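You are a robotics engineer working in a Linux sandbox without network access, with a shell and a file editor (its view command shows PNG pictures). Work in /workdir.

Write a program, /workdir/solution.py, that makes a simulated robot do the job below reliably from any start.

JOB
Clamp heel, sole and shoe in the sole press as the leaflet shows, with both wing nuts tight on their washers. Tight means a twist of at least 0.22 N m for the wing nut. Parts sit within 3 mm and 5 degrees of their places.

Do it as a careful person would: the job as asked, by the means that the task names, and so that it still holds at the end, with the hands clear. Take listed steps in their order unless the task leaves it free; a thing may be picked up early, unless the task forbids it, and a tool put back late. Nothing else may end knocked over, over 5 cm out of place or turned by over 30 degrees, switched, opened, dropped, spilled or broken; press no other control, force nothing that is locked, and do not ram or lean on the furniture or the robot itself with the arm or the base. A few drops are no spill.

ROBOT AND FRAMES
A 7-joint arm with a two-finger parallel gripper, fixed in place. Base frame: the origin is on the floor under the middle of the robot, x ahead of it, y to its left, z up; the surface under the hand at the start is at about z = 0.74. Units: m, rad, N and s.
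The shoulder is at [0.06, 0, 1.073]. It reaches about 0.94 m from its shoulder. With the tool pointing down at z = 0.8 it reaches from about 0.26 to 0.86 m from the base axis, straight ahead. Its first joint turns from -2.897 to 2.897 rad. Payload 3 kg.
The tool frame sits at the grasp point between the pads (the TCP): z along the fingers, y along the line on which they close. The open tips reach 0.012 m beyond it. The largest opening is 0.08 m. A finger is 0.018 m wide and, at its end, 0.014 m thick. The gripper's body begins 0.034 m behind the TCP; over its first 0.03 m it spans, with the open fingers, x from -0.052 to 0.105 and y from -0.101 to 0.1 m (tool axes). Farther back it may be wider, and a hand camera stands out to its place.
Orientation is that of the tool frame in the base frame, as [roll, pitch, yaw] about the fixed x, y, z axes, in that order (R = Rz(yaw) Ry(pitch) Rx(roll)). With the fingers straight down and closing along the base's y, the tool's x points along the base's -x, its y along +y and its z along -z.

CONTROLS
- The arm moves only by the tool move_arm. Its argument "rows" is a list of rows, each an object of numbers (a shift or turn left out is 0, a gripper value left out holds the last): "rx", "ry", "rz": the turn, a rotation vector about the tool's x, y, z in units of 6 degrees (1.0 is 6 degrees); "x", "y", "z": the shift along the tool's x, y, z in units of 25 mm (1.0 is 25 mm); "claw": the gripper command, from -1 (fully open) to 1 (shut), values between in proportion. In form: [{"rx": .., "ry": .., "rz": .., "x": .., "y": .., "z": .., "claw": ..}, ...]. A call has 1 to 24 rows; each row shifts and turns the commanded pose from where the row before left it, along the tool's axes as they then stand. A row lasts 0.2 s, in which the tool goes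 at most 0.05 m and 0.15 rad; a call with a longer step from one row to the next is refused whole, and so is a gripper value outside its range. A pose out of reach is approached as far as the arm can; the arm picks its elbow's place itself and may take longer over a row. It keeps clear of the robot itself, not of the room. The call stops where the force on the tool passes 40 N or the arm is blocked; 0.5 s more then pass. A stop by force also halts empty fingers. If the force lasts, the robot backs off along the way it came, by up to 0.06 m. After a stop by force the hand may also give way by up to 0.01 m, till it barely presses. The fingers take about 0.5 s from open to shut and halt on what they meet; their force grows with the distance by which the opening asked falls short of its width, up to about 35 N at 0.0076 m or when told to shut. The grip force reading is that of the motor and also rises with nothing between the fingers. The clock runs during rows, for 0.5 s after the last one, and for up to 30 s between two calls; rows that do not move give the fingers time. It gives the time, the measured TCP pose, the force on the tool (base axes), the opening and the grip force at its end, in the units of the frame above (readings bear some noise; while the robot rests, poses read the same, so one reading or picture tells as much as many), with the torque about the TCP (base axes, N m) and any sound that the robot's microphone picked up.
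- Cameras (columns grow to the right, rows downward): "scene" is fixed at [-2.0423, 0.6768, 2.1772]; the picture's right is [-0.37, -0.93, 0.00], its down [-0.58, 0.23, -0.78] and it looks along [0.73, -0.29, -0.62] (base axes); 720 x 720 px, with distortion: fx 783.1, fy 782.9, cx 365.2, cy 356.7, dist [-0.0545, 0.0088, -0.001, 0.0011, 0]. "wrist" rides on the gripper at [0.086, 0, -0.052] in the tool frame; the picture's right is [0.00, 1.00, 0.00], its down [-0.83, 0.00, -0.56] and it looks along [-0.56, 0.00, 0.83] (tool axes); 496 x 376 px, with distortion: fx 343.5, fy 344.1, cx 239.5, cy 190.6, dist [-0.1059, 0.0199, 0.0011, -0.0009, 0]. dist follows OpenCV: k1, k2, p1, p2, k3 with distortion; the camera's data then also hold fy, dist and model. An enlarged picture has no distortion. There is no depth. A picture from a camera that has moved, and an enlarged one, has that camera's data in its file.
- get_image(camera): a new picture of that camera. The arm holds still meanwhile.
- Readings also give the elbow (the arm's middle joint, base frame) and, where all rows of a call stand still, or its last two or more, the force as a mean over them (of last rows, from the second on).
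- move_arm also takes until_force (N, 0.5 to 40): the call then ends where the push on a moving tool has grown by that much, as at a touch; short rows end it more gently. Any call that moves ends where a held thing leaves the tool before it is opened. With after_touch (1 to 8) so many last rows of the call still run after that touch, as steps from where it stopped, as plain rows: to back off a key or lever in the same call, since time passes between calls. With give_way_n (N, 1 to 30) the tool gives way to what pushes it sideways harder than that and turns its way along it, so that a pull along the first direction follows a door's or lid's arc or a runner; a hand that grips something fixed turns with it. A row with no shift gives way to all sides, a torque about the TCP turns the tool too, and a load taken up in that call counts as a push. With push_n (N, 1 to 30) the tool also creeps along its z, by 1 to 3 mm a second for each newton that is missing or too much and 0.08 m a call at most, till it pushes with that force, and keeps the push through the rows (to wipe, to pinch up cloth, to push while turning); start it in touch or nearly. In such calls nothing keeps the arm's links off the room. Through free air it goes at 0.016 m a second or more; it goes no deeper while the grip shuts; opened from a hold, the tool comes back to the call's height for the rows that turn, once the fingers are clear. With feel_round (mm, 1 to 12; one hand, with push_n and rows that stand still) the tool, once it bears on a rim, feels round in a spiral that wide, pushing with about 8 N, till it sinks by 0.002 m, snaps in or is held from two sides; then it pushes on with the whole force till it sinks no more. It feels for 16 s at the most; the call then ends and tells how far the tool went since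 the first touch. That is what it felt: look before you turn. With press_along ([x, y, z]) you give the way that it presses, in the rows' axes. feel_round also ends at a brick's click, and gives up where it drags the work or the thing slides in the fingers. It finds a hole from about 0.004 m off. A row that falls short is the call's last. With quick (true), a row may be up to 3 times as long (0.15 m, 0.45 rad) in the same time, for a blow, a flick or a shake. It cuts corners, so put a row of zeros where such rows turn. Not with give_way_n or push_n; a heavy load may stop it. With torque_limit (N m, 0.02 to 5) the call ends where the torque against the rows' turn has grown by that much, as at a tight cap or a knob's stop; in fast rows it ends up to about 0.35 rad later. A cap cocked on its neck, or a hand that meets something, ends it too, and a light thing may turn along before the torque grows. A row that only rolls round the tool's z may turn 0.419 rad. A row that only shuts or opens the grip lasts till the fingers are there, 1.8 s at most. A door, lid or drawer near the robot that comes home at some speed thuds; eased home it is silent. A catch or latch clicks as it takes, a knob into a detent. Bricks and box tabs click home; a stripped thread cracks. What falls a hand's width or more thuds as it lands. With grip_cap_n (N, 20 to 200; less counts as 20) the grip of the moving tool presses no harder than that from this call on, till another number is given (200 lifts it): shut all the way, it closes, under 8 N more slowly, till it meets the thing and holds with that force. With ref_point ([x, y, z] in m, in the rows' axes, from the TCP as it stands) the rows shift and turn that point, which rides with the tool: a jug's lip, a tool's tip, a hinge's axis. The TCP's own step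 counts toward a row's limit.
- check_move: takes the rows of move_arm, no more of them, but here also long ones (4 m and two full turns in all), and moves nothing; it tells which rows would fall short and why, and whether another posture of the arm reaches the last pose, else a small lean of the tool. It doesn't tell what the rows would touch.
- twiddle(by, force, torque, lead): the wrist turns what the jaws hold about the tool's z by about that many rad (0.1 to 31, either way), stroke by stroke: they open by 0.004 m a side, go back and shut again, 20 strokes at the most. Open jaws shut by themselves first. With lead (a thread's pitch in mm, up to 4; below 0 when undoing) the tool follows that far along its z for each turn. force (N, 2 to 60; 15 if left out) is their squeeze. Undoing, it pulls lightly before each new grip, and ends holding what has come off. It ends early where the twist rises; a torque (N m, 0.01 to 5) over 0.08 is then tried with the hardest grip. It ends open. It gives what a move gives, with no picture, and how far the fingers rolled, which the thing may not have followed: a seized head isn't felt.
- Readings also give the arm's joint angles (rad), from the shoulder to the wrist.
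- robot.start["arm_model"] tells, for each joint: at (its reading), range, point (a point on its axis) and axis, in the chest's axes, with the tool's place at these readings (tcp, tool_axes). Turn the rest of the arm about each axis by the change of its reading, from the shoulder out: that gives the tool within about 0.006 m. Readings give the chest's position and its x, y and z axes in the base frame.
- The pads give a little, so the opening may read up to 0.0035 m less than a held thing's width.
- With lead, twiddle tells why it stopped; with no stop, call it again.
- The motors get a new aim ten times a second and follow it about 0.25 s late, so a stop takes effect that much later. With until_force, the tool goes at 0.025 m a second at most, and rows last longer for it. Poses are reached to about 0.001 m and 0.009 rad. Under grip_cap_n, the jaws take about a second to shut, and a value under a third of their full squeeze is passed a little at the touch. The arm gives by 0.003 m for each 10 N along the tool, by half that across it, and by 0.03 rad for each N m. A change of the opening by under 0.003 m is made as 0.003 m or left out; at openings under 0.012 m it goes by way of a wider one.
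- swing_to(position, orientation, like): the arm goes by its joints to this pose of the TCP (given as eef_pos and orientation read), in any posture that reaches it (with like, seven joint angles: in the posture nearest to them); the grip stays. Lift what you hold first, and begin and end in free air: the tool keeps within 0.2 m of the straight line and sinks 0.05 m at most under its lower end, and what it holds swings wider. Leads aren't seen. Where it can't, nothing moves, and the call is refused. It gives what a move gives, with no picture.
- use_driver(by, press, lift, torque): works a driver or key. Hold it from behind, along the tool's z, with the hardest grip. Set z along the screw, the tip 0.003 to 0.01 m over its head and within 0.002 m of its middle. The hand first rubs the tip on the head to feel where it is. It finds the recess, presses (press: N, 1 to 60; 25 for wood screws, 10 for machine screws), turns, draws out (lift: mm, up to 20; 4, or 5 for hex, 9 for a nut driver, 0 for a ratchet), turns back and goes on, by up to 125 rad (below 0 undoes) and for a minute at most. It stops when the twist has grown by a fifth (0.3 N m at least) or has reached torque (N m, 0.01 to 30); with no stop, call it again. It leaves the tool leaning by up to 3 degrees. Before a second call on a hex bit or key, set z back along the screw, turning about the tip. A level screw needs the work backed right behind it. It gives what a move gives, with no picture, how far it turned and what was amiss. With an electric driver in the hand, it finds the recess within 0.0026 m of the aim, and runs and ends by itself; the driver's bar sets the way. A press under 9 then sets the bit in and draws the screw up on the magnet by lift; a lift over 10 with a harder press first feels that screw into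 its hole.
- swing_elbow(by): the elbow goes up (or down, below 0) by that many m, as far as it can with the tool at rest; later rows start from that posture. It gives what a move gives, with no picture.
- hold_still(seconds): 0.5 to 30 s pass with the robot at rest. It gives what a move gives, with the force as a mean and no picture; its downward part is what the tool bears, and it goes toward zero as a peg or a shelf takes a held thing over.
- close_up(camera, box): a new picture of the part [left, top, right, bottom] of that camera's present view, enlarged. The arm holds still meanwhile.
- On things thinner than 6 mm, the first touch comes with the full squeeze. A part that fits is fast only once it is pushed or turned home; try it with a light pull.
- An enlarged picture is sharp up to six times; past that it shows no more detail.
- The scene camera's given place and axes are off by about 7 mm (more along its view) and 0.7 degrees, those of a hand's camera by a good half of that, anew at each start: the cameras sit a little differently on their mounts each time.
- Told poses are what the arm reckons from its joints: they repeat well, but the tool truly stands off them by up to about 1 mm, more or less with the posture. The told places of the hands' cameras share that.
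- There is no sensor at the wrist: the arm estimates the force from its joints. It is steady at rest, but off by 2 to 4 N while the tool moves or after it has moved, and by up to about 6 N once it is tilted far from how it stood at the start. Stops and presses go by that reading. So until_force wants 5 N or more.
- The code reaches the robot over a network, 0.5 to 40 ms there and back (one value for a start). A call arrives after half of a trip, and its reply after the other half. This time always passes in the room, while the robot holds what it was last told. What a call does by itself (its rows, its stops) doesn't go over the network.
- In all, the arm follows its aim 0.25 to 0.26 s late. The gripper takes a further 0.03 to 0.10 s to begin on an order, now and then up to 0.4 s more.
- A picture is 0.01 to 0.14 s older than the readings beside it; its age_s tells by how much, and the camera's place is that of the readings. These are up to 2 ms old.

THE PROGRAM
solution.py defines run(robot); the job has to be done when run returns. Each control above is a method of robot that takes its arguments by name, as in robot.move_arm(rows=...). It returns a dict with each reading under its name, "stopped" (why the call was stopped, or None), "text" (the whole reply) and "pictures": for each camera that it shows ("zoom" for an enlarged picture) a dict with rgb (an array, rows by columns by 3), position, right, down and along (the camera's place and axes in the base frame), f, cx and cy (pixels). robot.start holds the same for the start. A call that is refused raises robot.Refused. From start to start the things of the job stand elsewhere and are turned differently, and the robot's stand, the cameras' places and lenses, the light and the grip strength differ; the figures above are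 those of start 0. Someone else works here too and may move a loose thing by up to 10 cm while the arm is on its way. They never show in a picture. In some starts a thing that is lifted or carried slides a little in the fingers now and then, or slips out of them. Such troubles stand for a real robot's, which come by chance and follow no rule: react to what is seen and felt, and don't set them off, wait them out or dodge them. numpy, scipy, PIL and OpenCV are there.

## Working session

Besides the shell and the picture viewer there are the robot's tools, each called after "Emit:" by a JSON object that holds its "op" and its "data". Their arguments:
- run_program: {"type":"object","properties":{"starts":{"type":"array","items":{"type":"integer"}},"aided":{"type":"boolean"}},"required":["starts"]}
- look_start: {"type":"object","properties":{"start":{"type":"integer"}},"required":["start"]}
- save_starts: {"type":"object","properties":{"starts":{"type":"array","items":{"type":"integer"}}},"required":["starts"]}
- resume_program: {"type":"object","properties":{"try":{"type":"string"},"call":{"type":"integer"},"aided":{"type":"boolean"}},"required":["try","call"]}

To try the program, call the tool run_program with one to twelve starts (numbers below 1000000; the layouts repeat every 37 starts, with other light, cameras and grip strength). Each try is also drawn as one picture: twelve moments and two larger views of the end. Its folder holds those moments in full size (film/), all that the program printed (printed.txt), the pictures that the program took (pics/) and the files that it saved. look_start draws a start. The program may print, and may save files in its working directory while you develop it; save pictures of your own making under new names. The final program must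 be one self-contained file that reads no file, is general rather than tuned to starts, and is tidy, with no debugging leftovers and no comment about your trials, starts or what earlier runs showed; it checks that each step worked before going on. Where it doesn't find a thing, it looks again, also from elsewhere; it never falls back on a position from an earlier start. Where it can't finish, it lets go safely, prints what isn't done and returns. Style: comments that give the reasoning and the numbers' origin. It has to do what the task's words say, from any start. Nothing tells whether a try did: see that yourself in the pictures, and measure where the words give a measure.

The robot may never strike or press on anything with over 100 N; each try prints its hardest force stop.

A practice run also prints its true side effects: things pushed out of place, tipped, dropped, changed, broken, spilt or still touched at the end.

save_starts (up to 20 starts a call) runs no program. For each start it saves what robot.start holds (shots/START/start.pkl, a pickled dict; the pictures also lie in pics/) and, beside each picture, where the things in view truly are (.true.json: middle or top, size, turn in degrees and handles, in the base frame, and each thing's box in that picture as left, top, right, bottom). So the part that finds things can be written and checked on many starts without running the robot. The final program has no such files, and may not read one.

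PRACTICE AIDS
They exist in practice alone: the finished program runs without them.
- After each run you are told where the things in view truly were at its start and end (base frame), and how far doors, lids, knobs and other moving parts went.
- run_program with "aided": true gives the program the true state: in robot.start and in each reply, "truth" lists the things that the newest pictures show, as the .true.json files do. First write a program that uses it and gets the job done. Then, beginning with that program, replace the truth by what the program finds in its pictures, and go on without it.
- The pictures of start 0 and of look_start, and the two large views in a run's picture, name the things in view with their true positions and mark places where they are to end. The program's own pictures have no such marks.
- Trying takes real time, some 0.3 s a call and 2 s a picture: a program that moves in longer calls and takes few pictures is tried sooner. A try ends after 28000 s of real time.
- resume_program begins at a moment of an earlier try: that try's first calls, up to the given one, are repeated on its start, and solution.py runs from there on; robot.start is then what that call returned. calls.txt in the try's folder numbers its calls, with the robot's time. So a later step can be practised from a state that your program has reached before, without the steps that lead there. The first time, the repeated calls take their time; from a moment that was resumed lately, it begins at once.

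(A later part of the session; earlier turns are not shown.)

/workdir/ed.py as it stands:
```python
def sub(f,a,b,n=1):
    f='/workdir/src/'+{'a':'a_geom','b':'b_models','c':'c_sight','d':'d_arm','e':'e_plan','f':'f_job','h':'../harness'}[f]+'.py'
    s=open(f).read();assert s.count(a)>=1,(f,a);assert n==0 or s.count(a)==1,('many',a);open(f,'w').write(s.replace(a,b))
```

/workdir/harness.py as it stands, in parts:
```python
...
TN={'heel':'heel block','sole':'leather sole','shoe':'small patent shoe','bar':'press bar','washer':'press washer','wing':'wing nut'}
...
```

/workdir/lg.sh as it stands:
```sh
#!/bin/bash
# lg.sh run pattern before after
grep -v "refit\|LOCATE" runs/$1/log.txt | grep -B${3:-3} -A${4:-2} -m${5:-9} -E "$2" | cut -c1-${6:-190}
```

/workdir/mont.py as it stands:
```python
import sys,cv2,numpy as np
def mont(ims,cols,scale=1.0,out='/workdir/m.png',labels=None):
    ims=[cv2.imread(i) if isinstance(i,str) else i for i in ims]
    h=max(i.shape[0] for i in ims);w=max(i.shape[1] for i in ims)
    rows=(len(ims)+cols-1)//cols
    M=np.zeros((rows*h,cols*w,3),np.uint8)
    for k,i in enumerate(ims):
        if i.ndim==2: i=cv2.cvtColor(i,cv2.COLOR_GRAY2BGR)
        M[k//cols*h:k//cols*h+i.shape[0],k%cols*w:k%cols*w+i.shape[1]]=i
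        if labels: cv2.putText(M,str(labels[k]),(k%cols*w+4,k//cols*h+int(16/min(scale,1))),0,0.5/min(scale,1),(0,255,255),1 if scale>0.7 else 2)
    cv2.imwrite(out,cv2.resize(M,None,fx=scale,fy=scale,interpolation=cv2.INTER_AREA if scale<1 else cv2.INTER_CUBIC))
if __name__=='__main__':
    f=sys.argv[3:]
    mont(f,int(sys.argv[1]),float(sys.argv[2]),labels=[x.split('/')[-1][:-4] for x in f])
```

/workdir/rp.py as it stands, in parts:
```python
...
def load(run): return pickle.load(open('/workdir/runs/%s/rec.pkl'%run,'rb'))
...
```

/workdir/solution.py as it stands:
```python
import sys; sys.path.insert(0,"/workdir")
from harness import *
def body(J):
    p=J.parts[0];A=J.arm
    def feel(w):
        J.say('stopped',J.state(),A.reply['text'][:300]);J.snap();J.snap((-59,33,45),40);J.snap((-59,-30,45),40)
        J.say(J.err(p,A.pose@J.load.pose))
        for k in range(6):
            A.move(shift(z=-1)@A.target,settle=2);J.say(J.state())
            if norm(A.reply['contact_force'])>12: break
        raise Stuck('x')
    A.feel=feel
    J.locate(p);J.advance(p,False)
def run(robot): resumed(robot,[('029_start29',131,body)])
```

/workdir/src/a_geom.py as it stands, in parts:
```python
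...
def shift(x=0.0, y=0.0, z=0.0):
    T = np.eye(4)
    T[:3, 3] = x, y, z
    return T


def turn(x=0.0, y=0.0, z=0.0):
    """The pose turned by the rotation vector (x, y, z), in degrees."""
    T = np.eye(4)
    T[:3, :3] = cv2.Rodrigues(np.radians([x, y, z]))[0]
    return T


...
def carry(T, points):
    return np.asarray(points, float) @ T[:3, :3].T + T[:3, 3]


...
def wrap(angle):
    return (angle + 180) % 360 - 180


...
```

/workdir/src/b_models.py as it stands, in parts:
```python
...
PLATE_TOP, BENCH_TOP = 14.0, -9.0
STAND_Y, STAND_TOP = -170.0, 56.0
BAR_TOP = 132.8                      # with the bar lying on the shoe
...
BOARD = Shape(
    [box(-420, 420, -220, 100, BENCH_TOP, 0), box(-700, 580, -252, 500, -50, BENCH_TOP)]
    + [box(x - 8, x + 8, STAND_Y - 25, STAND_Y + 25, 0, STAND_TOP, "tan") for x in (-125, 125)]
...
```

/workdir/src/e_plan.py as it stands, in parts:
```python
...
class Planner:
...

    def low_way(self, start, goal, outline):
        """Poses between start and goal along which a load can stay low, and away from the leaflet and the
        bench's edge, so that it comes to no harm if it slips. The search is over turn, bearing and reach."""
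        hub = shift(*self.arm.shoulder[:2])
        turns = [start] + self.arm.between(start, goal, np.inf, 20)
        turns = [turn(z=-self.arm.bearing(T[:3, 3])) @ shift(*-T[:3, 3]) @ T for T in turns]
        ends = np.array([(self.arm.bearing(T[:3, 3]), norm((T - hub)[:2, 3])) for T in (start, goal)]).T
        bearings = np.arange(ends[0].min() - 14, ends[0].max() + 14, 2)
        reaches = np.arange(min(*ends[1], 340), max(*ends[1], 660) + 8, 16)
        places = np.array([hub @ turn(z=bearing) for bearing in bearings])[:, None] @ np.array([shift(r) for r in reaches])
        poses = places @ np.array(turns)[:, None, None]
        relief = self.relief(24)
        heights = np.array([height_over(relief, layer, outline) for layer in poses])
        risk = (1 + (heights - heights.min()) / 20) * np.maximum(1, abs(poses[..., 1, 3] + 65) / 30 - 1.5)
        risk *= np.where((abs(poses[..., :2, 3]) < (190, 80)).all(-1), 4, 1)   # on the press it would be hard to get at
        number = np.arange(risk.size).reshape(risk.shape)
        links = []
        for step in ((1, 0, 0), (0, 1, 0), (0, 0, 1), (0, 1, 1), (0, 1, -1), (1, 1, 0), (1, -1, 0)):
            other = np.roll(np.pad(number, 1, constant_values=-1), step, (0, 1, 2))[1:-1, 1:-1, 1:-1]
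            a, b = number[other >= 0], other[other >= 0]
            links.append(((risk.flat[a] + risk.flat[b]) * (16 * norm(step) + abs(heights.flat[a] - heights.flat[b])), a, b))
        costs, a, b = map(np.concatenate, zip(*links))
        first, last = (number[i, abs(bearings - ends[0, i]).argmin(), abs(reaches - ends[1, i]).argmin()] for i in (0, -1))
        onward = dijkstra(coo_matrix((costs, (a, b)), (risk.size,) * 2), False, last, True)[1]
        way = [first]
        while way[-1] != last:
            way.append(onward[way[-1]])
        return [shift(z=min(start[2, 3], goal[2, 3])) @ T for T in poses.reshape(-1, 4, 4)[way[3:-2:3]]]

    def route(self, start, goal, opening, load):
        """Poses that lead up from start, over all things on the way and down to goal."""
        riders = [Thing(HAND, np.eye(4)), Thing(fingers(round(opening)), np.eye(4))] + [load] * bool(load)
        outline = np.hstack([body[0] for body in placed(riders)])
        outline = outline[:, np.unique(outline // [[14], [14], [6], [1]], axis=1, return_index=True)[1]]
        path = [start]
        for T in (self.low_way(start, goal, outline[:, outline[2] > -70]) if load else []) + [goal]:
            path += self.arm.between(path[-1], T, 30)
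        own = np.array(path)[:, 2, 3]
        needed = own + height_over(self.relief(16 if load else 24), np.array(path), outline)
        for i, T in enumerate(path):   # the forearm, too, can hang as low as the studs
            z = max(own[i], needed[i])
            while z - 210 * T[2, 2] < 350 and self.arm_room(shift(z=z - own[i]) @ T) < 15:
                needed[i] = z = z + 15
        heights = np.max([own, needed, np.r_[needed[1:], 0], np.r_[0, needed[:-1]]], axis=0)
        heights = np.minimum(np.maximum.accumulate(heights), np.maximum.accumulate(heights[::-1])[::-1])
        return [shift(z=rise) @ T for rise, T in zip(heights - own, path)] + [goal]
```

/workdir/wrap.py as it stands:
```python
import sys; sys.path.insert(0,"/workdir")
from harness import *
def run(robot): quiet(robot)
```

View /workdir/m.png

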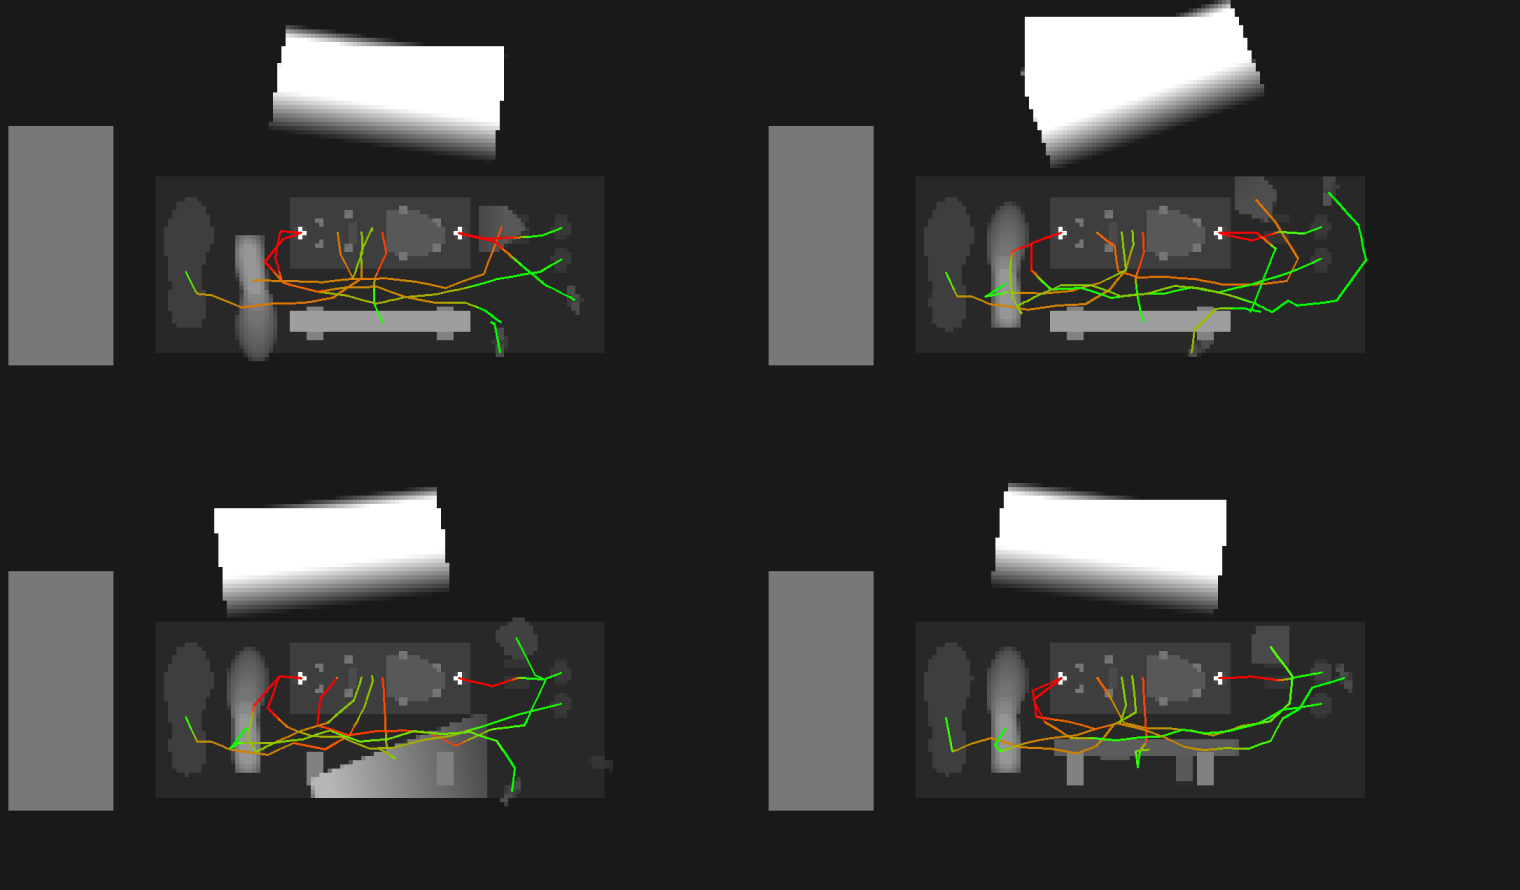

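```bash
cd /workdir && export OMP_NUM_THREADS=1 OPENBLAS_NUM_THREADS=1 && python - <<'E'
from ed import sub
sub('e',"def low_way(self, start, goal, outline):","def low_way(self, start, goal, outline, load):")
sub('e',"""        risk = (1 + (heights - heights.min()) / 20) * np.maximum(1, abs(poses[..., 1, 3] + 65) / 30 - 1.5)
""","""        astray = abs(poses[..., 1, :3] @ carry(load.pose, load.shape.corners).T + poses[..., 1, 3:] - BOARD_Y).max(-1)
        risk = (1 + (heights - heights.min()) / 20) * np.maximum(1, astray / 100) ** 3
""")
sub('e',"outline[:, outline[2] > -70]) if load","outline[:, outline[2] > -70], load) if load")
sub('b',"STAND_Y, STAND_TOP = -170.0, 56.0","BOARD_Y, STAND_Y, STAND_TOP = -60.0, -170.0, 56.0")
sub('b',"box(-420, 420, -220, 100, BENCH_TOP, 0)","box(-420, 420, BOARD_Y - 160, BOARD_Y + 160, BENCH_TOP, 0)")
E
python d7.py 029_start35 021_start6 021_start8 019_start0 | grep "sole\|shoe\|bar" | cut -c1-170; cp wrap.py solution.py
```

```text
   sole direct (-370,-74,36 tw148 ln0) (-15,4,74 tw90 ln0) 0.16s rows 34 room 16 unreach 0 [28, 35, 85, 85, 89, 94, 119, 119, 90, 68, 66, 66]
   shoe direct (-242,-90,58 tw-15 ln0) (-35,2,104 tw89 ln0) 0.16s rows 26 room 16 unreach 0 [19, 89, 90, 90, 90, 89, 89, 66, 66]
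   bar direct (5,-170,88 tw93 ln0) (5,0,172 tw92 ln0) 0.04s rows 15 room 16 unreach 0 [27, 31, 79, 112, 112]
   sole direct (-370,-76,37 tw142 ln5) (-15,5,75 tw85 ln5) 0.14s rows 34 room 16 unreach 0 [28, 54, 84, 85, 91, 91, 126, 108, 89, 79, 65, 66]
   shoe direct (-256,-96,58 tw150 ln0) (-35,2,104 tw84 ln0) 0.17s rows 28 room 16 unreach 0 [19, 23, 29, 29, 47, 89, 89, 71, 66, 66]
   bar direct (5,-169,88 tw86 ln0) (5,-0,172 tw87 ln0) 0.05s rows 15 room 16 unreach 0 [27, 27, 79, 112, 112]
   sole direct (-370,-75,37 tw142 ln5) (-15,5,75 tw85 ln5) 0.15s rows 32 room 16 unreach 0 [28, 54, 84, 85, 91, 91, 125, 123, 71, 67, 66]
   shoe direct (-255,-96,58 tw150 ln0) (-35,2,104 tw84 ln0) 0.11s rows 26 room 16 unreach 0 [19, 23, 29, 29, 50, 80, 89, 66, 66]
   bar direct (29,-152,68 tw-70 ln13) (5,0,172 tw87 ln0) 0.10s rows 32 room 16 unreach 0 [18, 62, 83, 95, 90, 87, 85, 102, 105, 108, 112]
   bar detour t32 (16,-136,36 tw-93 ln3) (-5,-171,93 tw83 ln58) 0.11s rows 43 room 17 unreach 0 [15, 70, 93, 143, 124, 103, 84, 71, 64, 67, 69, 63, 65, 70, 35]
   sole direct (-371,-75,37 tw137 ln5) (-15,5,75 tw84 ln5) 0.12s rows 30 room 16 unreach 0 [28, 58, 76, 85, 91, 91, 127, 125, 71, 66]
   shoe direct (-257,-95,58 tw144 ln0) (-35,2,104 tw82 ln0) 0.16s rows 28 room 16 unreach 0 [19, 23, 34, 34, 89, 89, 89, 66, 66, 66]
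   bar direct (-5,-170,88 tw83 ln0) (5,0,172 tw-93 ln0) 0.06s rows 34 room 16 unreach 0 [27, 27, 57, 112, 121, 121, 121, 121, 121, 112, 112, 110]
```

View /workdir/m.png

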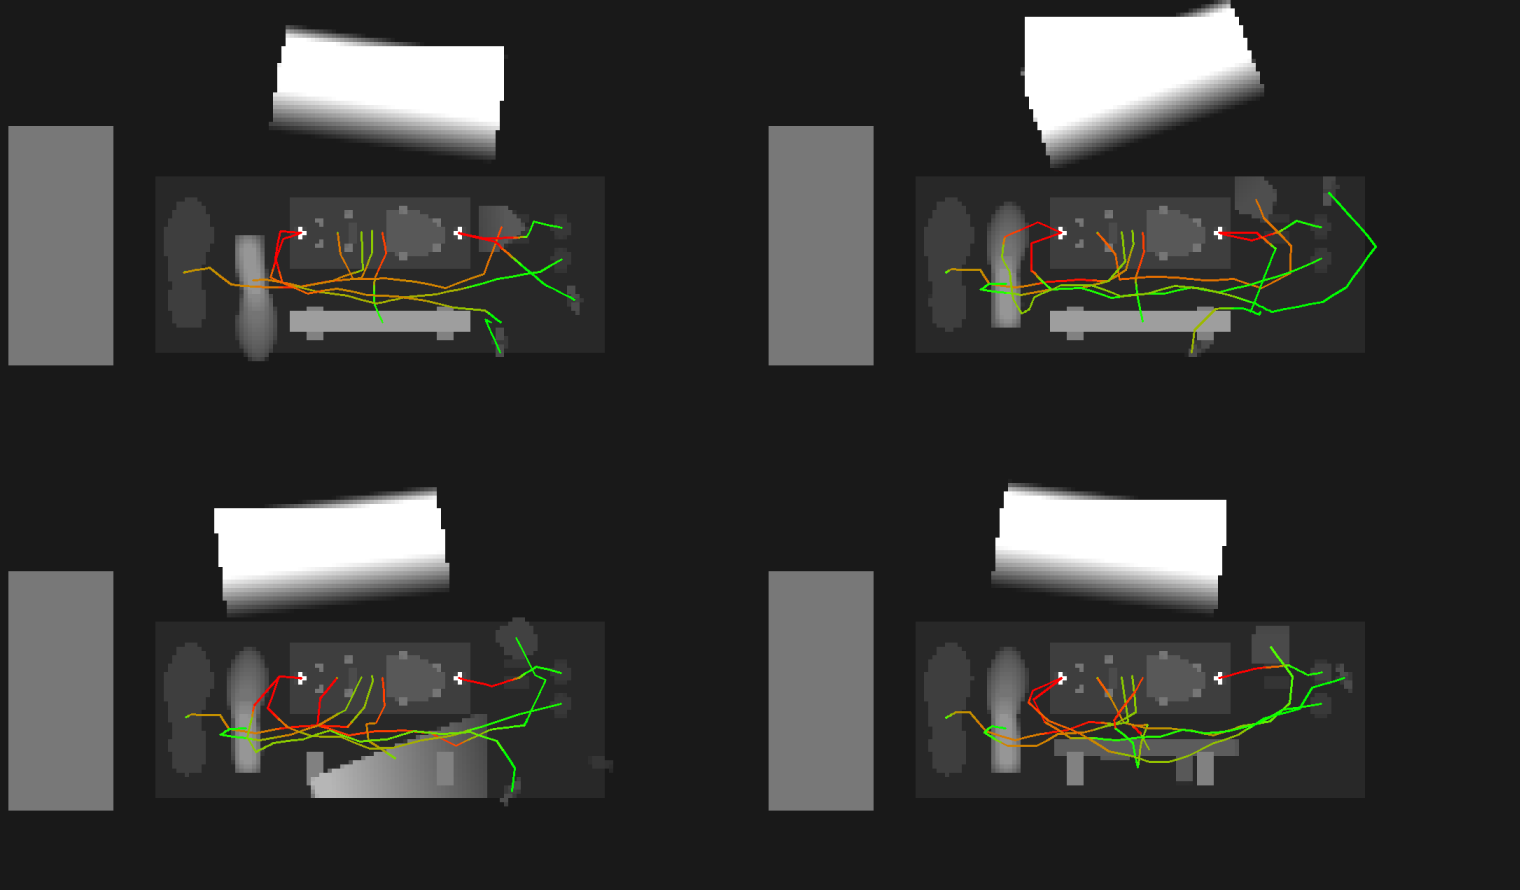

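```bash
cd /workdir && export OMP_NUM_THREADS=1 OPENBLAS_NUM_THREADS=1 && python - <<'E'
from ed import sub
sub('e',"""        astray = abs(poses[..., 1, :3] @ carry(load.pose, load.shape.corners).T + poses[..., 1, 3:] - BOARD_Y).max(-1)
        risk = (1 + (heights - heights.min()) / 20) * np.maximum(1, astray / 100) ** 3
""","""        core = carry(load.pose, (load.shape.corners + load.shape.middle) / 2)
        astray = abs(poses[..., 1, :3] @ core.T + poses[..., 1, 3:] - BOARD_Y).max(-1)
        risk = (1 + (heights - heights.min()) / 20) * np.maximum(1, astray / 25 - 2.4)
""")
E
python d7.py 029_start35 021_start6 019_start0 | grep "sole\|shoe\|bar" | cut -c1-170; cp wrap.py solution.py
```

```text
   sole direct (-370,-74,36 tw148 ln0) (-15,4,74 tw90 ln0) 0.14s rows 33 room 16 unreach 0 [28, 62, 85, 85, 89, 94, 119, 106, 72, 69, 66]
   shoe direct (-242,-90,58 tw-15 ln0) (-35,2,104 tw89 ln0) 0.13s rows 24 room 16 unreach 0 [19, 89, 90, 90, 89, 89, 66, 66]
   bar direct (5,-170,88 tw93 ln0) (5,0,172 tw92 ln0) 0.04s rows 15 room 16 unreach 0 [27, 31, 79, 112, 112]
   sole direct (-370,-76,37 tw142 ln5) (-15,5,75 tw85 ln5) 0.10s rows 40 room 16 unreach 0 [28, 41, 75, 85, 85, 91, 90, 90, 90, 90, 89, 69, 65, 66]
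   shoe direct (-256,-96,58 tw150 ln0) (-35,2,104 tw84 ln0) 0.09s rows 26 room 16 unreach 0 [19, 19, 29, 34, 89, 89, 80, 66, 66]
   bar direct (5,-169,88 tw86 ln0) (5,-0,172 tw87 ln0) 0.04s rows 15 room 16 unreach 0 [27, 27, 79, 112, 112]
   bar detour t32 (16,-136,36 tw-93 ln3) (-5,-171,93 tw83 ln58) 0.11s rows 43 room 16 unreach 0 [15, 70, 93, 143, 124, 103, 83, 69, 64, 62, 72, 57, 70, 70, 35]
   sole direct (-371,-75,37 tw137 ln5) (-15,5,75 tw84 ln5) 0.19s rows 36 room 16 unreach 0 [28, 58, 85, 85, 91, 91, 90, 115, 116, 89, 71, 66]
   shoe direct (-257,-95,58 tw144 ln0) (-35,2,104 tw82 ln0) 0.15s rows 27 room 16 unreach 0 [19, 23, 29, 29, 81, 89, 89, 66, 66]
   bar direct (-5,-170,88 tw83 ln0) (5,0,172 tw-93 ln0) 0.06s rows 34 room 16 unreach 0 [27, 27, 57, 112, 121, 121, 121, 121, 121, 112, 112, 110]
```

Emit:
{"op": "run_program", "data": {"starts": [57,59,62,66,68,69,70,71,72,73], "aided": true}}

```text
start 57: the program ran to its end; ended at 1701 s after 896 calls; force stops 0; side effects: none; picture: runs/031_start57/film.png
truly, at the start (base frame, m): heel block middle [0.785, 0.199, 0.762], turned 11.0 degrees; leather sole middle [0.266, 0.557, 0.76], turned 45.0 degrees; small patent shoe middle [0.347, 0.476, 0.784], turned 45.0 degrees; press bar middle [0.456, 0.217, 0.765], turned -10.0 degrees; press washer middle [0.818, 0.104, 0.758], turned -45.0 degrees; press washer middle [0.776, 0.062, 0.758], turned -45.0 degrees; wing nut middle [0.826, -0.01, 0.753], turned -82.0 degrees; wing nut middle [0.897, 0.186, 0.747], turned 141.0 degrees; press board middle [0.525, 0.299, 0.772], turned -45.0 degrees; sole press middle [0.567, 0.341, 0.821], turned -45.0 degrees
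truly, at the end (base frame, m): heel block middle [0.506, 0.403, 0.771], turned -45.0 degrees; leather sole middle [0.568, 0.341, 0.782], turned -45.0 degrees; small patent shoe middle [0.567, 0.342, 0.82], turned -45.0 degrees; press bar middle [0.568, 0.342, 0.848], turned -45.0 degrees; press washer middle [0.461, 0.447, 0.882], turned -70.0 degrees; press washer middle [0.673, 0.236, 0.883], turned 155.0 degrees; wing nut middle [0.461, 0.447, 0.895], turned -48.0 degrees; wing nut middle [0.673, 0.235, 0.895], turned 125.0 degrees; sole press middle [0.567, 0.341, 0.821], turned -45.0 degrees; press board middle [0.525, 0.299, 0.772], turned -45.0 degrees; sole press leaflet middle [0.736, 0.511, 0.873], turned -45.0 degrees
Trying again: a move was stopped in row 6: the held thing left the tool.
Trying again: a move was stopped in row 7: the held thing left the tool.
#894 1699s v169 DONE

start 59: the program ran to its end; ended at 2171 s after 1192 calls; force stops 0; side effects: none; picture: runs/031_start59/film.png
truly, at the start (base frame, m): heel block middle [0.733, 0.3, 0.757], turned 130.0 degrees; leather sole middle [0.196, 0.628, 0.76], turned 45.0 degrees; small patent shoe middle [0.277, 0.546, 0.784], turned 45.0 degrees; press bar middle [0.426, 0.298, 0.77], turned -50.0 degrees; press washer middle [0.747, 0.175, 0.758], turned -45.0 degrees; press washer middle [0.705, 0.132, 0.758], turned -45.0 degrees; wing nut middle [0.782, 0.083, 0.751], turned 26.0 degrees; wing nut middle [0.627, 0.151, 0.76], turned -169.0 degrees; sole press middle [0.496, 0.412, 0.821], turned -45.0 degrees; press board middle [0.454, 0.369, 0.772], turned -45.0 degrees; sole press leaflet middle [0.606, 0.629, 0.873], turned -49.0 degrees
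truly, at the end (base frame, m): heel block middle [0.435, 0.473, 0.771], turned -45.0 degrees; leather sole middle [0.496, 0.412, 0.782], turned -45.0 degrees; small patent shoe middle [0.496, 0.412, 0.82], turned -45.0 degrees; press bar middle [0.497, 0.411, 0.848], turned -45.0 degrees; press washer middle [0.389, 0.517, 0.882], turned -41.0 degrees; wing nut middle [0.39, 0.517, 0.895], turned 118.0 degrees; wing nut middle [0.602, 0.305, 0.896], turned 30.0 degrees; sole press middle [0.496, 0.411, 0.821], turned -45.0 degrees; sole press leaflet middle [0.606, 0.629, 0.873], turned -49.0 degrees; press board middle [0.454, 0.369, 0.772], turned -45.0 degrees
#1190 2168s v222 DONE

start 62: the program ran to its end; ended at 1656 s after 887 calls; force stops 0; side effects: none; picture: runs/031_start62/film.png
truly, at the start (base frame, m): heel block middle [0.633, 0.332, 0.764], turned -15.0 degrees; leather sole middle [0.125, 0.698, 0.76], turned 45.0 degrees; small patent shoe middle [0.217, 0.608, 0.784], turned -130.0 degrees; press bar middle [0.305, 0.362, 0.789], turned -45.0 degrees; wing nut middle [0.577, 0.175, 0.76], turned 68.0 degrees; press board middle [0.383, 0.44, 0.772], turned -45.0 degrees; sole press middle [0.426, 0.482, 0.821], turned -45.0 degrees
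truly, at the end (base frame, m): heel block middle [0.364, 0.544, 0.771], turned -46.0 degrees; leather sole middle [0.426, 0.483, 0.782], turned -46.0 degrees; small patent shoe middle [0.425, 0.483, 0.82], turned -45.0 degrees; press bar middle [0.424, 0.483, 0.848], turned -45.0 degrees; press washer middle [0.531, 0.376, 0.883], turned -25.0 degrees; press washer middle [0.319, 0.588, 0.882], turned -65.0 degrees; wing nut middle [0.531, 0.376, 0.896], turned -143.0 degrees; wing nut middle [0.32, 0.588, 0.895], turned -60.0 degrees; sole press middle [0.425, 0.482, 0.821], turned -45.0 degrees; press board middle [0.383, 0.44, 0.772], turned -45.0 degrees; sole press leaflet middle [0.655, 0.656, 0.873], turned -54.0 degrees
Trying again: a move was stopped in row 22: the held thing left the tool.
Trying again: a move was stopped in row 4: the held thing left the tool.
Trying again: a move was stopped in row 8: the held thing left the tool.
#885 1654s v175 DONE

start 66: the program ran to its end; ended at 1309 s after 703 calls; force stops 0; side effects: none; picture: runs/031_start66/film.png
truly, at the start (base frame, m): heel block middle [0.722, 0.271, 0.765], turned 45.0 degrees; leather sole middle [0.231, 0.663, 0.76], turned 45.0 degrees; small patent shoe middle [0.305, 0.597, 0.784], turned -131.0 degrees; press bar middle [0.397, 0.336, 0.765], turned -19.0 degrees; press washer middle [0.783, 0.21, 0.758], turned -45.0 degrees; press washer middle [0.74, 0.168, 0.758], turned -45.0 degrees; wing nut middle [0.645, 0.185, 0.76], turned -15.0 degrees; wing nut middle [0.851, 0.261, 0.76], turned 27.0 degrees; press board middle [0.489, 0.404, 0.772], turned -45.0 degrees; sole press middle [0.532, 0.447, 0.821], turned -45.0 degrees
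truly, at the end (base frame, m): heel block middle [0.47, 0.509, 0.771], turned -45.0 degrees; leather sole middle [0.533, 0.447, 0.782], turned -45.0 degrees; small patent shoe middle [0.532, 0.447, 0.82], turned -45.0 degrees; press bar middle [0.533, 0.446, 0.848], turned -45.0 degrees; press washer middle [0.425, 0.551, 0.882], turned -15.0 degrees; wing nut middle [0.425, 0.552, 0.895], turned 158.0 degrees; wing nut middle [0.638, 0.341, 0.895], turned 176.0 degrees; sole press middle [0.532, 0.447, 0.821], turned -45.0 degrees; press board middle [0.49, 0.405, 0.772], turned -45.0 degrees; sole press leaflet middle [0.701, 0.616, 0.873], turned -45.0 degrees
Trying again: a move was stopped in row 4: the held thing left the tool.
#701 1307s v127 DONE

start 68: the program ran to its end; ended at 1516 s after 798 calls; force stops 0; side effects: none; picture: runs/031_start68/film.png
truly, at the start (base frame, m): heel block middle [0.616, 0.306, 0.765], turned 45.0 degrees; leather sole middle [0.125, 0.698, 0.76], turned 45.0 degrees; small patent shoe middle [0.206, 0.617, 0.784], turned 45.0 degrees; press bar middle [0.305, 0.362, 0.789], turned -45.0 degrees; press washer middle [0.677, 0.245, 0.758], turned -45.0 degrees; press washer middle [0.634, 0.203, 0.758], turned -45.0 degrees; wing nut middle [0.67, 0.116, 0.753], turned 176.0 degrees; wing nut middle [0.54, 0.148, 0.76], turned -31.0 degrees; sole press middle [0.426, 0.482, 0.821], turned -45.0 degrees; press board middle [0.383, 0.44, 0.772], turned -45.0 degrees
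truly, at the end (base frame, m): heel block middle [0.365, 0.545, 0.771], turned -45.0 degrees; leather sole middle [0.426, 0.482, 0.782], turned -45.0 degrees; small patent shoe middle [0.425, 0.482, 0.82], turned -46.0 degrees; press bar middle [0.425, 0.483, 0.848], turned -45.0 degrees; press washer middle [0.531, 0.375, 0.883], turned -61.0 degrees; press washer middle [0.319, 0.588, 0.882], turned -45.0 degrees; wing nut middle [0.32, 0.588, 0.895], turned -76.0 degrees; wing nut middle [0.531, 0.375, 0.896], turned -150.0 degrees; sole press middle [0.425, 0.482, 0.821], turned -45.0 degrees; press board middle [0.383, 0.44, 0.772], turned -45.0 degrees; sole press leaflet middle [0.625, 0.692, 0.873], turned -38.0 degrees
Trying again: the wing nut at the toe is no longer where it was.
#796 1514s v162 DONE

start 69: the program ran to its end; ended at 1517 s after 838 calls; force stops 0; side effects: none; picture: runs/031_start69/film.png
truly, at the start (base frame, m): heel block middle [0.757, 0.306, 0.765], turned 45.0 degrees; leather sole middle [0.266, 0.698, 0.76], turned 45.0 degrees; small patent shoe middle [0.347, 0.617, 0.784], turned 45.0 degrees; press bar middle [0.462, 0.423, 0.769], turned -45.0 degrees; press washer middle [0.818, 0.246, 0.758], turned -45.0 degrees; press washer middle [0.776, 0.203, 0.758], turned -45.0 degrees; wing nut middle [0.665, 0.236, 0.76], turned 50.0 degrees; wing nut middle [0.767, 0.116, 0.76], turned 70.0 degrees; press board middle [0.524, 0.44, 0.772], turned -45.0 degrees; sole press middle [0.567, 0.482, 0.821], turned -45.0 degrees
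truly, at the end (base frame, m): heel block middle [0.506, 0.543, 0.771], turned -45.0 degrees; leather sole middle [0.566, 0.482, 0.782], turned -45.0 degrees; small patent shoe middle [0.564, 0.483, 0.82], turned -45.0 degrees; press bar middle [0.566, 0.482, 0.848], turned -45.0 degrees; press washer middle [0.672, 0.375, 0.883], turned -89.0 degrees; wing nut middle [0.673, 0.376, 0.896], turned -87.0 degrees; wing nut middle [0.461, 0.588, 0.895], turned 4.0 degrees; sole press middle [0.567, 0.482, 0.821], turned -45.0 degrees; press board middle [0.525, 0.44, 0.772], turned -45.0 degrees; sole press leaflet middle [0.647, 0.752, 0.873], turned -37.0 degrees
Trying again: the fingers missed the washer at the toe.
Trying again: the fingers missed the washer at the toe.
Trying again: the fingers missed the washer at the toe.
#836 1515s v151 DONE

start 70: the program ran to its end; ended at 1467 s after 756 calls; force stops 0; side effects: none; picture: runs/031_start70/film.png
truly, at the start (base frame, m): heel block middle [0.71, 0.248, 0.757], turned 118.0 degrees; leather sole middle [0.16, 0.592, 0.76], turned 45.0 degrees; small patent shoe middle [0.241, 0.511, 0.784], turned 45.0 degrees; press bar middle [0.346, 0.266, 0.765], turned -45.0 degrees; press washer middle [0.712, 0.14, 0.758], turned -45.0 degrees; press washer middle [0.67, 0.097, 0.758], turned -45.0 degrees; wing nut middle [0.543, 0.142, 0.76], turned 100.0 degrees; wing nut middle [0.682, 0.043, 0.76], turned -141.0 degrees; press board middle [0.418, 0.334, 0.772], turned -45.0 degrees; sole press middle [0.461, 0.376, 0.821], turned -45.0 degrees
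truly, at the end (base frame, m): heel block middle [0.4, 0.439, 0.771], turned -45.0 degrees; leather sole middle [0.461, 0.377, 0.782], turned -45.0 degrees; small patent shoe middle [0.461, 0.376, 0.82], turned -46.0 degrees; press bar middle [0.461, 0.377, 0.848], turned -45.0 degrees; press washer middle [0.355, 0.482, 0.882], turned -36.0 degrees; wing nut middle [0.355, 0.483, 0.895], turned 153.0 degrees; sole press middle [0.461, 0.376, 0.821], turned -45.0 degrees; press board middle [0.419, 0.334, 0.772], turned -45.0 degrees; sole press leaflet middle [0.702, 0.535, 0.873], turned -45.0 degrees
Trying again: a move was stopped in row 16: the held thing left the tool.
Trying again: a move was stopped in row 21: the held thing left the tool.
#754 1465s v155 DONE

start 71: the program ran to its end; ended at 1166 s after 660 calls; force stops 0; side effects: none; picture: runs/031_start71/film.png
truly, at the start (base frame, m): heel block middle [0.752, 0.339, 0.757], turned 179.0 degrees; leather sole middle [0.231, 0.663, 0.76], turned 45.0 degrees; small patent shoe middle [0.312, 0.582, 0.784], turned 45.0 degrees; press bar middle [0.411, 0.327, 0.789], turned -45.0 degrees; press washer middle [0.783, 0.21, 0.758], turned -45.0 degrees; press washer middle [0.74, 0.168, 0.758], turned -45.0 degrees; wing nut middle [0.546, 0.123, 0.76], turned 45.0 degrees; wing nut middle [0.708, 0.235, 0.76], turned -34.0 degrees; press board middle [0.489, 0.405, 0.772], turned -45.0 degrees; sole press middle [0.532, 0.447, 0.821], turned -45.0 degrees
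truly, at the end (base frame, m): heel block middle [0.471, 0.51, 0.771], turned -45.0 degrees; leather sole middle [0.532, 0.447, 0.782], turned -45.0 degrees; small patent shoe middle [0.532, 0.447, 0.82], turned -45.0 degrees; press bar middle [0.532, 0.445, 0.848], turned -45.0 degrees; press washer middle [0.425, 0.553, 0.882], turned -36.0 degrees; wing nut middle [0.638, 0.341, 0.896], turned -129.0 degrees; wing nut middle [0.426, 0.553, 0.895], turned -91.0 degrees; sole press middle [0.532, 0.447, 0.821], turned -45.0 degrees; press board middle [0.489, 0.405, 0.772], turned -45.0 degrees; sole press leaflet middle [0.697, 0.68, 0.873], turned -56.0 degrees
#658 1164s v111 DONE

start 72: the program ran to its end; ended at 1176 s after 687 calls; force stops 0; side effects: none; picture: runs/031_start72/film.png
truly, at the start (base frame, m): heel block middle [0.705, 0.297, 0.763], turned -98.0 degrees; leather sole middle [0.231, 0.663, 0.76], turned 45.0 degrees; small patent shoe middle [0.272, 0.528, 0.784], turned -129.0 degrees; press bar middle [0.412, 0.327, 0.789], turned -45.0 degrees; press washer middle [0.783, 0.21, 0.758], turned -45.0 degrees; press washer middle [0.74, 0.168, 0.758], turned -45.0 degrees; wing nut middle [0.547, 0.138, 0.76], turned -136.0 degrees; wing nut middle [0.704, 0.095, 0.76], turned 57.0 degrees
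truly, at the end (base frame, m): heel block middle [0.47, 0.509, 0.771], turned -45.0 degrees; leather sole middle [0.531, 0.447, 0.782], turned -45.0 degrees; small patent shoe middle [0.533, 0.447, 0.82], turned -45.0 degrees; press bar middle [0.533, 0.446, 0.848], turned -45.0 degrees; press washer middle [0.638, 0.342, 0.883], turned -85.0 degrees; wing nut middle [0.638, 0.341, 0.896], turned -138.0 degrees; sole press middle [0.532, 0.447, 0.821], turned -45.0 degrees; press board middle [0.489, 0.405, 0.772], turned -45.0 degrees; sole press leaflet middle [0.733, 0.624, 0.873], turned -53.0 degrees
#685 1174s v113 DONE

start 73: the program ran to its end; ended at 1424 s after 822 calls; force stops 0; side effects: none; picture: runs/031_start73/film.png
truly, at the start (base frame, m): heel block middle [0.661, 0.301, 0.757], turned -119.0 degrees; leather sole middle [0.125, 0.628, 0.76], turned 45.0 degrees; small patent shoe middle [0.206, 0.546, 0.784], turned 45.0 degrees; press bar middle [0.305, 0.291, 0.789], turned -45.0 degrees; press washer middle [0.677, 0.175, 0.758], turned -45.0 degrees; press washer middle [0.634, 0.132, 0.758], turned -45.0 degrees; wing nut middle [0.45, 0.089, 0.76], turned 143.0 degrees; wing nut middle [0.508, 0.114, 0.76], turned 28.0 degrees; press board middle [0.383, 0.369, 0.772], turned -45.0 degrees; sole press middle [0.426, 0.412, 0.821], turned -45.0 degrees
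truly, at the end (base frame, m): heel block middle [0.364, 0.473, 0.771], turned -45.0 degrees; leather sole middle [0.426, 0.411, 0.782], turned -45.0 degrees; small patent shoe middle [0.425, 0.411, 0.82], turned -45.0 degrees; press bar middle [0.425, 0.412, 0.848], turned -45.0 degrees; press washer middle [0.319, 0.516, 0.882], turned 10.0 degrees; wing nut middle [0.319, 0.517, 0.895], turned -70.0 degrees; wing nut middle [0.531, 0.305, 0.896], turned -129.0 degrees; sole press middle [0.425, 0.411, 0.821], turned -45.0 degrees; press board middle [0.383, 0.369, 0.772], turned -45.0 degrees; sole press leaflet middle [0.576, 0.611, 0.873], turned -42.0 degrees
Trying again: a move was stopped in row 24: the held thing left the tool.
Trying again: a move was stopped in row 11: the held thing left the tool.
Trying again: a move was stopped in row 23: the held thing left the tool.
#820 1422s v133 DONE
```

```bash
cd /workdir && export OMP_NUM_THREADS=1 OPENBLAS_NUM_THREADS=1 && cat > fin.py <<'E'
from rp import *
import glob
for run in sys.argv[1:]:
  for f in sorted(glob.glob('runs/'+run)):
    try: D=load(f[5:])
    except Exception: continue
    if not any(l['tag']=='gap' for l in D['L']): continue
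    T={}
    for l in D['L']:
        for t in l['truth']: T[t['name']]=t
    P=T['sole press'];W=shift(*np.multiply(P['centre'],1000))@turn(z=P['yaw'])
    print(f[5:],' '.join('%s %s %.0f'%(k,(carry(inv(W),np.multiply(T[TN[k]]['centre'],1000))-[x,0,0])[:2],wrap(T[TN[k]]['yaw']-P['yaw'])) for k,x in (('heel',-87),('sole',0),('shoe',0),('bar',0))),'tilt',T[TN['shoe']]['tilt'],[l.split('(')[1].split(')')[0] for l in open(f+'/log.txt') if 'inspect shoe T' in l][-2:])
E
python fin.py '031*' '019*'; grep "pick \|put \|Trying\|gap\|screw\|tighten\|CLAMP" runs/031_start59/log.txt | cut -c1-120 | tail -32; ./lg.sh 031_start69 "missed" 4 0 2 170
```

```text
031_start57 heel [0.03 0.71] 0 sole [0.71 0.71] 0 shoe [-0.71  0.71] 0 bar [-0.    1.41] 0 tilt 0 ['0.7 -0.2 36.2 y-0.1 t0.0', '0.7 0.1 36.4 y0.0 t0.0']
031_start59 heel [0.03 0.71] 0 sole [-0.71  0.71] 0 shoe [-0.71  0.71] 0 bar [0.71 0.71] 0 tilt 0 ['-0.0 0.2 36.2 y-0.5 t0.0', '0.1 0.8 35.5 y-0.2 t0.0']
031_start62 heel [0.03 0.71] -1 sole [-0.    1.41] -1 shoe [-0.71  0.71] 0 bar [-1.41  0.  ] 0 tilt 0 ['0.5 0.3 36.3 y-0.2 t0.0', '-0.3 -0.3 33.2 y1.0 t3.0']
031_start66 heel [-0.68  0.  ] 0 sole [0.   1.41] 0 shoe [-0. -0.] 0 bar [1.41 0.  ] 0 tilt 0 ['0.4 0.2 36.3 y-0.2 t0.0', '0.1 0.4 36.4 y-0.1 t0.0']
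031_start68 heel [0.03 2.12] 0 sole [0.71 0.71] 0 shoe [-0.  0.] -1 bar [-0.71  0.71] 0 tilt 0 ['-0.4 -1.1 36.8 y-1.0 t0.0', '-0.7 -0.6 37.0 y-0.8 t0.0']
031_start69 heel [ 0.73 -0.  ] 0 sole [-0.71 -0.71] 0 shoe [-2.83 -1.41] 0 bar [-0.71 -0.71] 0 tilt 0 ['0.9 -0.6 36.3 y-0.3 t0.0', '1.1 -0.3 36.7 y-0.1 t0.0']
031_start70 heel [-0.68  1.41] 0 sole [-0.71  0.71] 0 shoe [-0.  0.] -1 bar [-0.71  0.71] 0 tilt 0 ['0.6 -0.8 36.8 y-0.8 t0.0', '0.7 -0.2 36.1 y-0.5 t0.0']
031_start71 heel [-0.68  1.41] 0 sole [-0. -0.] 0 shoe [-0. -0.] 0 bar [ 1.41 -1.41] 0 tilt 0 ['0.4 -0.4 36.2 y-0.1 t0.0', '1.0 0.6 35.2 y0.3 t0.0']
031_start72 heel [-0.68  0.  ] 0 sole [-0.71 -0.71] 0 shoe [0.71 0.71] 0 bar [1.41 0.  ] 0 tilt 0 ['0.4 0.4 36.7 y0.1 t0.0', '0.7 1.1 36.0 y0.5 t0.0']
031_start73 heel [0.03 0.71] 0 sole [0.71 0.71] 0 shoe [0. 0.] 0 bar [-0.71  0.71] 0 tilt 0 ['0.3 -0.7 36.1 y-0.4 t0.0', '0.6 0.0 35.7 y0.0 t0.0']
019_start0 heel [-0.68  0.  ] 0 sole [-1.41  0.  ] 0 shoe [-0.71  0.71] 0 bar [-0.71  0.71] 0 tilt 0 ['-0.9 0.7 36.2 y-0.1 t0.0', '-0.4 1.5 34.6 y0.4 t0.0']
019_start10 heel [0. 0.] 0 sole [0. 0.] 0 shoe [0. 0.] -1 bar [ 1. -1.] 0 tilt 0 ['0.0 0.3 36.7 y-0.7 t0.0', '0.6 1.4 35.4 y-0.2 t0.0']
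019_start13 heel [0.03 0.71] -1 sole [0. 0.] 0 shoe [0. 0.] 0 bar [-0.71 -0.71] 0 tilt 0 ['0.4 0.1 36.3 y-0.5 t0.0', '0.2 0.4 35.4 y-0.4 t0.0']
019_start26 heel [0.03 0.71] -1 sole [0.71 0.71] 0 shoe [-0.71  0.71] -1 bar [0.71 0.71] 0 tilt 0 ['-0.1 0.1 36.7 y-0.7 t0.0', '0.5 1.1 35.6 y-0.3 t0.0']
019_start3 heel [-1.39  0.71] 0 sole [ 0. -0.] 0 shoe [0.   1.41] 0 bar [0.   1.41] 0 tilt 0 ['-0.0 0.8 36.2 y-0.2 t0.0', '0.1 1.3 35.7 y0.0 t0.0']
019_start5 heel [0.03 0.71] 0 sole [0. 0.] -1 shoe [-0.71  0.71] -1 bar [-0.71 -0.71] 0 tilt 0 ['0.4 0.4 36.6 y-0.6 t0.0', '0.6 1.4 35.4 y-0.1 t0.0']
019_start7 heel [-0.68 -0.  ] 0 sole [ 0.71 -0.71] 0 shoe [ 0. -0.] 0 bar [-1.41 -0.  ] 0 tilt 0 ['0.6 0.6 36.2 y-0.3 t0.0', '0.8 1.2 35.6 y-0.0 t0.0']
#590 1297s v173 pick wing w3 c7 tw20 ln0 
#601 1318s v174 put (330.0 -170.0 0.0 y0.0 t0.0) ln0
#616 1342s v178 pick wing w17 c6 tw-51 ln0 
#627 1366s v179 put (-150.0 0.0 142.8 y-97.6 t0.0) ln0
#654 1428s v187 pick wing w17 c6 tw-4 ln0 
#665 1451s v188 put (150.0 0.0 142.8 y-125.6 t0.0) ln0
#685 1490s v193 CLAMP
#744 1588s v194 screw heel [1493.] None
#750 1603s v197 gap 1.48 z 136.36 expected 136.15 truth-[-0.6 -0.4  0.3] y-29 t0
#773 1638s v198 screw heel [425.2] None
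#819 1716s v199 screw  toe [1460.5] None
#825 1729s v202 gap 1.52 z 136.64 expected 136.20 truth-[ 0.3 -0.3  0. ] y161 t0
#848 1764s v203 screw  toe [436.5] None
#884 1804s v204 tighten heel False 22 [0.27, 0.38, 0.25, 0.21, 0.11]
#903 1825s v205 tighten  toe False 8 [0.21, 0.19, 0.36, 0.13, 0.51]
#931 1854s v206 tighten heel False 17 [0.38, 0.34, 0.39, 0.44, 0.54]
#944 1875s v207 tighten  toe True 2 [0.07, 0.65]
#963 1897s v208 tighten heel False 8 [0.49, 0.43, 0.33, 0.46, 0.59]
#981 1918s v209 tighten  toe False 7 [0.22, 0.13, 0.21, 0.38, 0.59]
#1001 1939s v210 tighten heel True 9 [0.19, 0.14, 0.26, 0.41, 0.63]
#1014 1957s v211 tighten  toe True 2 [0.23, 0.62]
#1035 1979s v212 tighten heel False 10 [0.19, 0.21, 0.37, 0.48, 0.55]
#1054 2001s v213 tighten  toe True 8 [0.07, 0.29, 0.34, 0.45, 0.51]
#1068 2019s v214 tighten heel False 3 [0.21, 0.49, 0.56]
#1081 2037s v215 tighten  toe True 2 [0.15, 0.5]
#1099 2057s v216 tighten heel True 7 [0.19, 0.08, 0.13, 0.28, 0.62]
#1118 2078s v217 tighten  toe True 8 [0.21, 0.22, 0.48, 0.38, 0.59]
#1131 2095s v218 tighten heel False 2 [0.36, 0.52]
#1144 2113s v219 tighten  toe True 2 [0.36, 0.63]
#1157 2130s v220 tighten heel True 2 [0.11, 0.52]
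#1170 2148s v221 tighten  toe True 2 [0.21, 0.62]
#1190 2168s v222 tighten heel True 9 [0.06, 0.07, 0.37, 0.34, 0.51]
#222 453s v59   down (-150.5 0.3 136.3 y90.7 t0.0) [-150.4    0.5  145. ] h70.7 F[ 0.  -0.4  3.3] M-0.01 o24.8 q3 0.0
#230 466s v62 inspect washer at the heel True 0.84 (-149.1 -0.1 132.9 y150.7 t0.0) truth-[ 0.4 -0.1 -0.2] y-12 t0
#236 479s v65 inspect washer at the toe True 0.80 (344.7 10.1 8.2 y21.7 t0.0) truth-[ 1.  -0.6 -0.5] y-0 t0
#236 479s v65 pick wash w26 c10 tw79 ln0 tips
Trying again: the fingers missed the washer at the toe.
--
#256 521s v70   fitted 5 5 0.87
#256 521s v70 survey [[-87, 1], [0, 0], [2, 0], [-1, 0], [-149, 0], [345, 11], [243, -104], [401, -117]]
#263 544s v73 inspect washer at the toe True 0.80 (344.8 9.9 8.4 y-72.5 t0.0) truth-[ 0.8 -0.4 -0.7] y-0 t0
#263 544s v73 pick wash w26 c10 tw105 ln0 tips
Trying again: the fingers missed the washer at the toe.
```

```bash
cd /workdir && export OMP_NUM_THREADS=1 OPENBLAS_NUM_THREADS=1 && cat > t1.py <<'E'
from rp import *
D=load('031_start69');last=None
for i,l in enumerate(D['L']):
    s=[(t['centre'],t['yaw'],t['tilt']) for n in ('small patent shoe','sole press') for t in l['truth'] if t['name']==n]
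    if len(s)==2 and s!=last and i>33: print(i,l['tag'],s);last=s
print([ (l['tag'],l['opening']) for l in D['L'] if l['tag'].startswith('put wash')])
E
python t1.py; grep -B1 "tighten" runs/031_start59/log.txt | grep leave | awk '{printf "%s ", $(NF-3)}'; echo; for s in 57 62 66 68 69 70 71 72 73; do echo -n "$s: "; grep -B1 "tighten" runs/031_start$s/log.txt | grep "leave\|tighten" | awk '/leave/{m=$(NF-3)} /tighten/{printf "%s%s:%s%s ", substr($6,1,1),$7,$NF,m}'; echo; done; grep "wash\|missed" runs/031_start69/log.txt | grep "pick\|missed" | cut -c1-150;  grep -A1 "pick wash" runs/031*/log.txt | grep picked | awk '{printf "%s ", $(NF-2)}'
```

```text
34 inspect shoe [([0.347, 0.617, 0.784], 45.0, 0), ([0.567, 0.482, 0.821], -45.0, 0)]
36 put shoe [([0.568, 0.481, 0.849], -45.0, 0), ([0.567, 0.482, 0.821], -45.0, 0)]
37 inspect shoe [([0.568, 0.482, 0.82], -45.0, 0), ([0.567, 0.482, 0.821], -45.0, 0)]
100 inspect washer at the toe [([0.564, 0.484, 0.82], -45.0, 0), ([0.567, 0.483, 0.821], -45.0, 0)]
109 inspect wing nut at the heel [([0.564, 0.484, 0.82], -45.0, 0), ([0.567, 0.482, 0.821], -45.0, 0)]
145 reach [([0.564, 0.483, 0.82], -45.0, 0), ([0.567, 0.482, 0.821], -45.0, 0)]
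[('put washer at the heel', 24.8), ('put washer at the heel', 24.8), ('put washer at the toe', 24.8), ('put washer at the toe', 24.8)]
M0.09 M0.28 M0.25 M0.31 M0.32 M0.44 M0.22 M0.25 M0.26 M0.15 M0.29 M0.13 M0.25 M0.23 M0.23 M0.21 M0.10 M0.28 M0.15 
57: F5:0.14]M0.08 T16:0.52]M0.07 T5:0.54]M0.15 F7:0.5]M0.21 T8:0.53]M0.07 T2:0.5]M0.15 T7:0.52]M0.03 T4:0.57]M0.12 
62: T46:0.52]M0.09 F7:0.56]M0.25 T2:0.53]M0.14 T5:0.64]M0.13 T6:0.57]M0.20 T5:0.51]M0.14 
66: F1:[0.2]M0.14 T14:0.56]M0.17 T7:0.54]M0.13 T5:0.58]M0.04 T5:0.51]M0.08 
68: T36:0.43]M-0.27 T12:0.58]M-0.18 T4:0.55]M-0.26 T11:0.53]M-0.20 
69: F1:[0.11]M0.12 F1:[0.07]M0.12 F40:0.4]M0.12 F24:0.36]M0.20 T2:0.71]M0.12 T26:0.52]M0.17 T9:0.88]M0.07 T3:0.69]M0.16 
70: F1:[-0.09]M-0.11 T20:0.57]M-0.19 T8:0.56]M-0.13 T2:0.52]M-0.17 T11:0.57]M-0.17 
71: F26:0.52]M0.32 T2:0.51]M0.14 F10:0.57]M0.26 T2:0.58]M0.21 T5:0.58]M0.07 T9:0.59]M0.12 T9:0.5]M0.06 
72: F41:0.26]M0.02 T20:0.52]M0.06 T2:0.59]M0.15 F3:0.52]M0.25 T8:0.5]M0.06 T10:0.59]M0.09 T4:0.63]M0.08 T4:0.57]M0.07 
73: F1:[0.34]M0.31 T23:0.55]M0.21 T7:0.52]M0.14 F10:0.51]M0.25 F11:0.6]M0.27 F7:0.5]M0.25 T6:0.65]M0.20 F2:0.5]M0.23 T4:0.61]M0.14 F4:0.52]M0.23 F2:0.56]M0.26 T4:0.53]M0.11 T7:0.6]M0.19 T2:0.74]M0.11 T2:0.71]M0.23 
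#200 407s v56 pick wash w26 c5 tw22 ln0 
#236 479s v65 pick wash w26 c10 tw79 ln0 tips
Trying again: the fingers missed the washer at the toe.
#263 544s v73 pick wash w26 c10 tw105 ln0 tips
Trying again: the fingers missed the washer at the toe.
#290 605s v81 pick wash w26 c10 tw131 ln0 tips
Trying again: the fingers missed the washer at the toe.
#317 666s v89 pick wash w26 c10 tw151 ln0 tips
Trying again: the fingers missed the washer at the toe.
#344 730s v97 pick wash w26 c7 tw26 ln10 
o24.8 o24.6 o23.2 o24.4 o24.4 o24.5 o24.8 o24.7 o25.0 o24.4 o24.6 o24.8 o24.8 o24.8 o24.5 o24.8 o24.8 o24.7 o24.7 o24.8 o23.2 o23.9 o23.2 o24.7 
```

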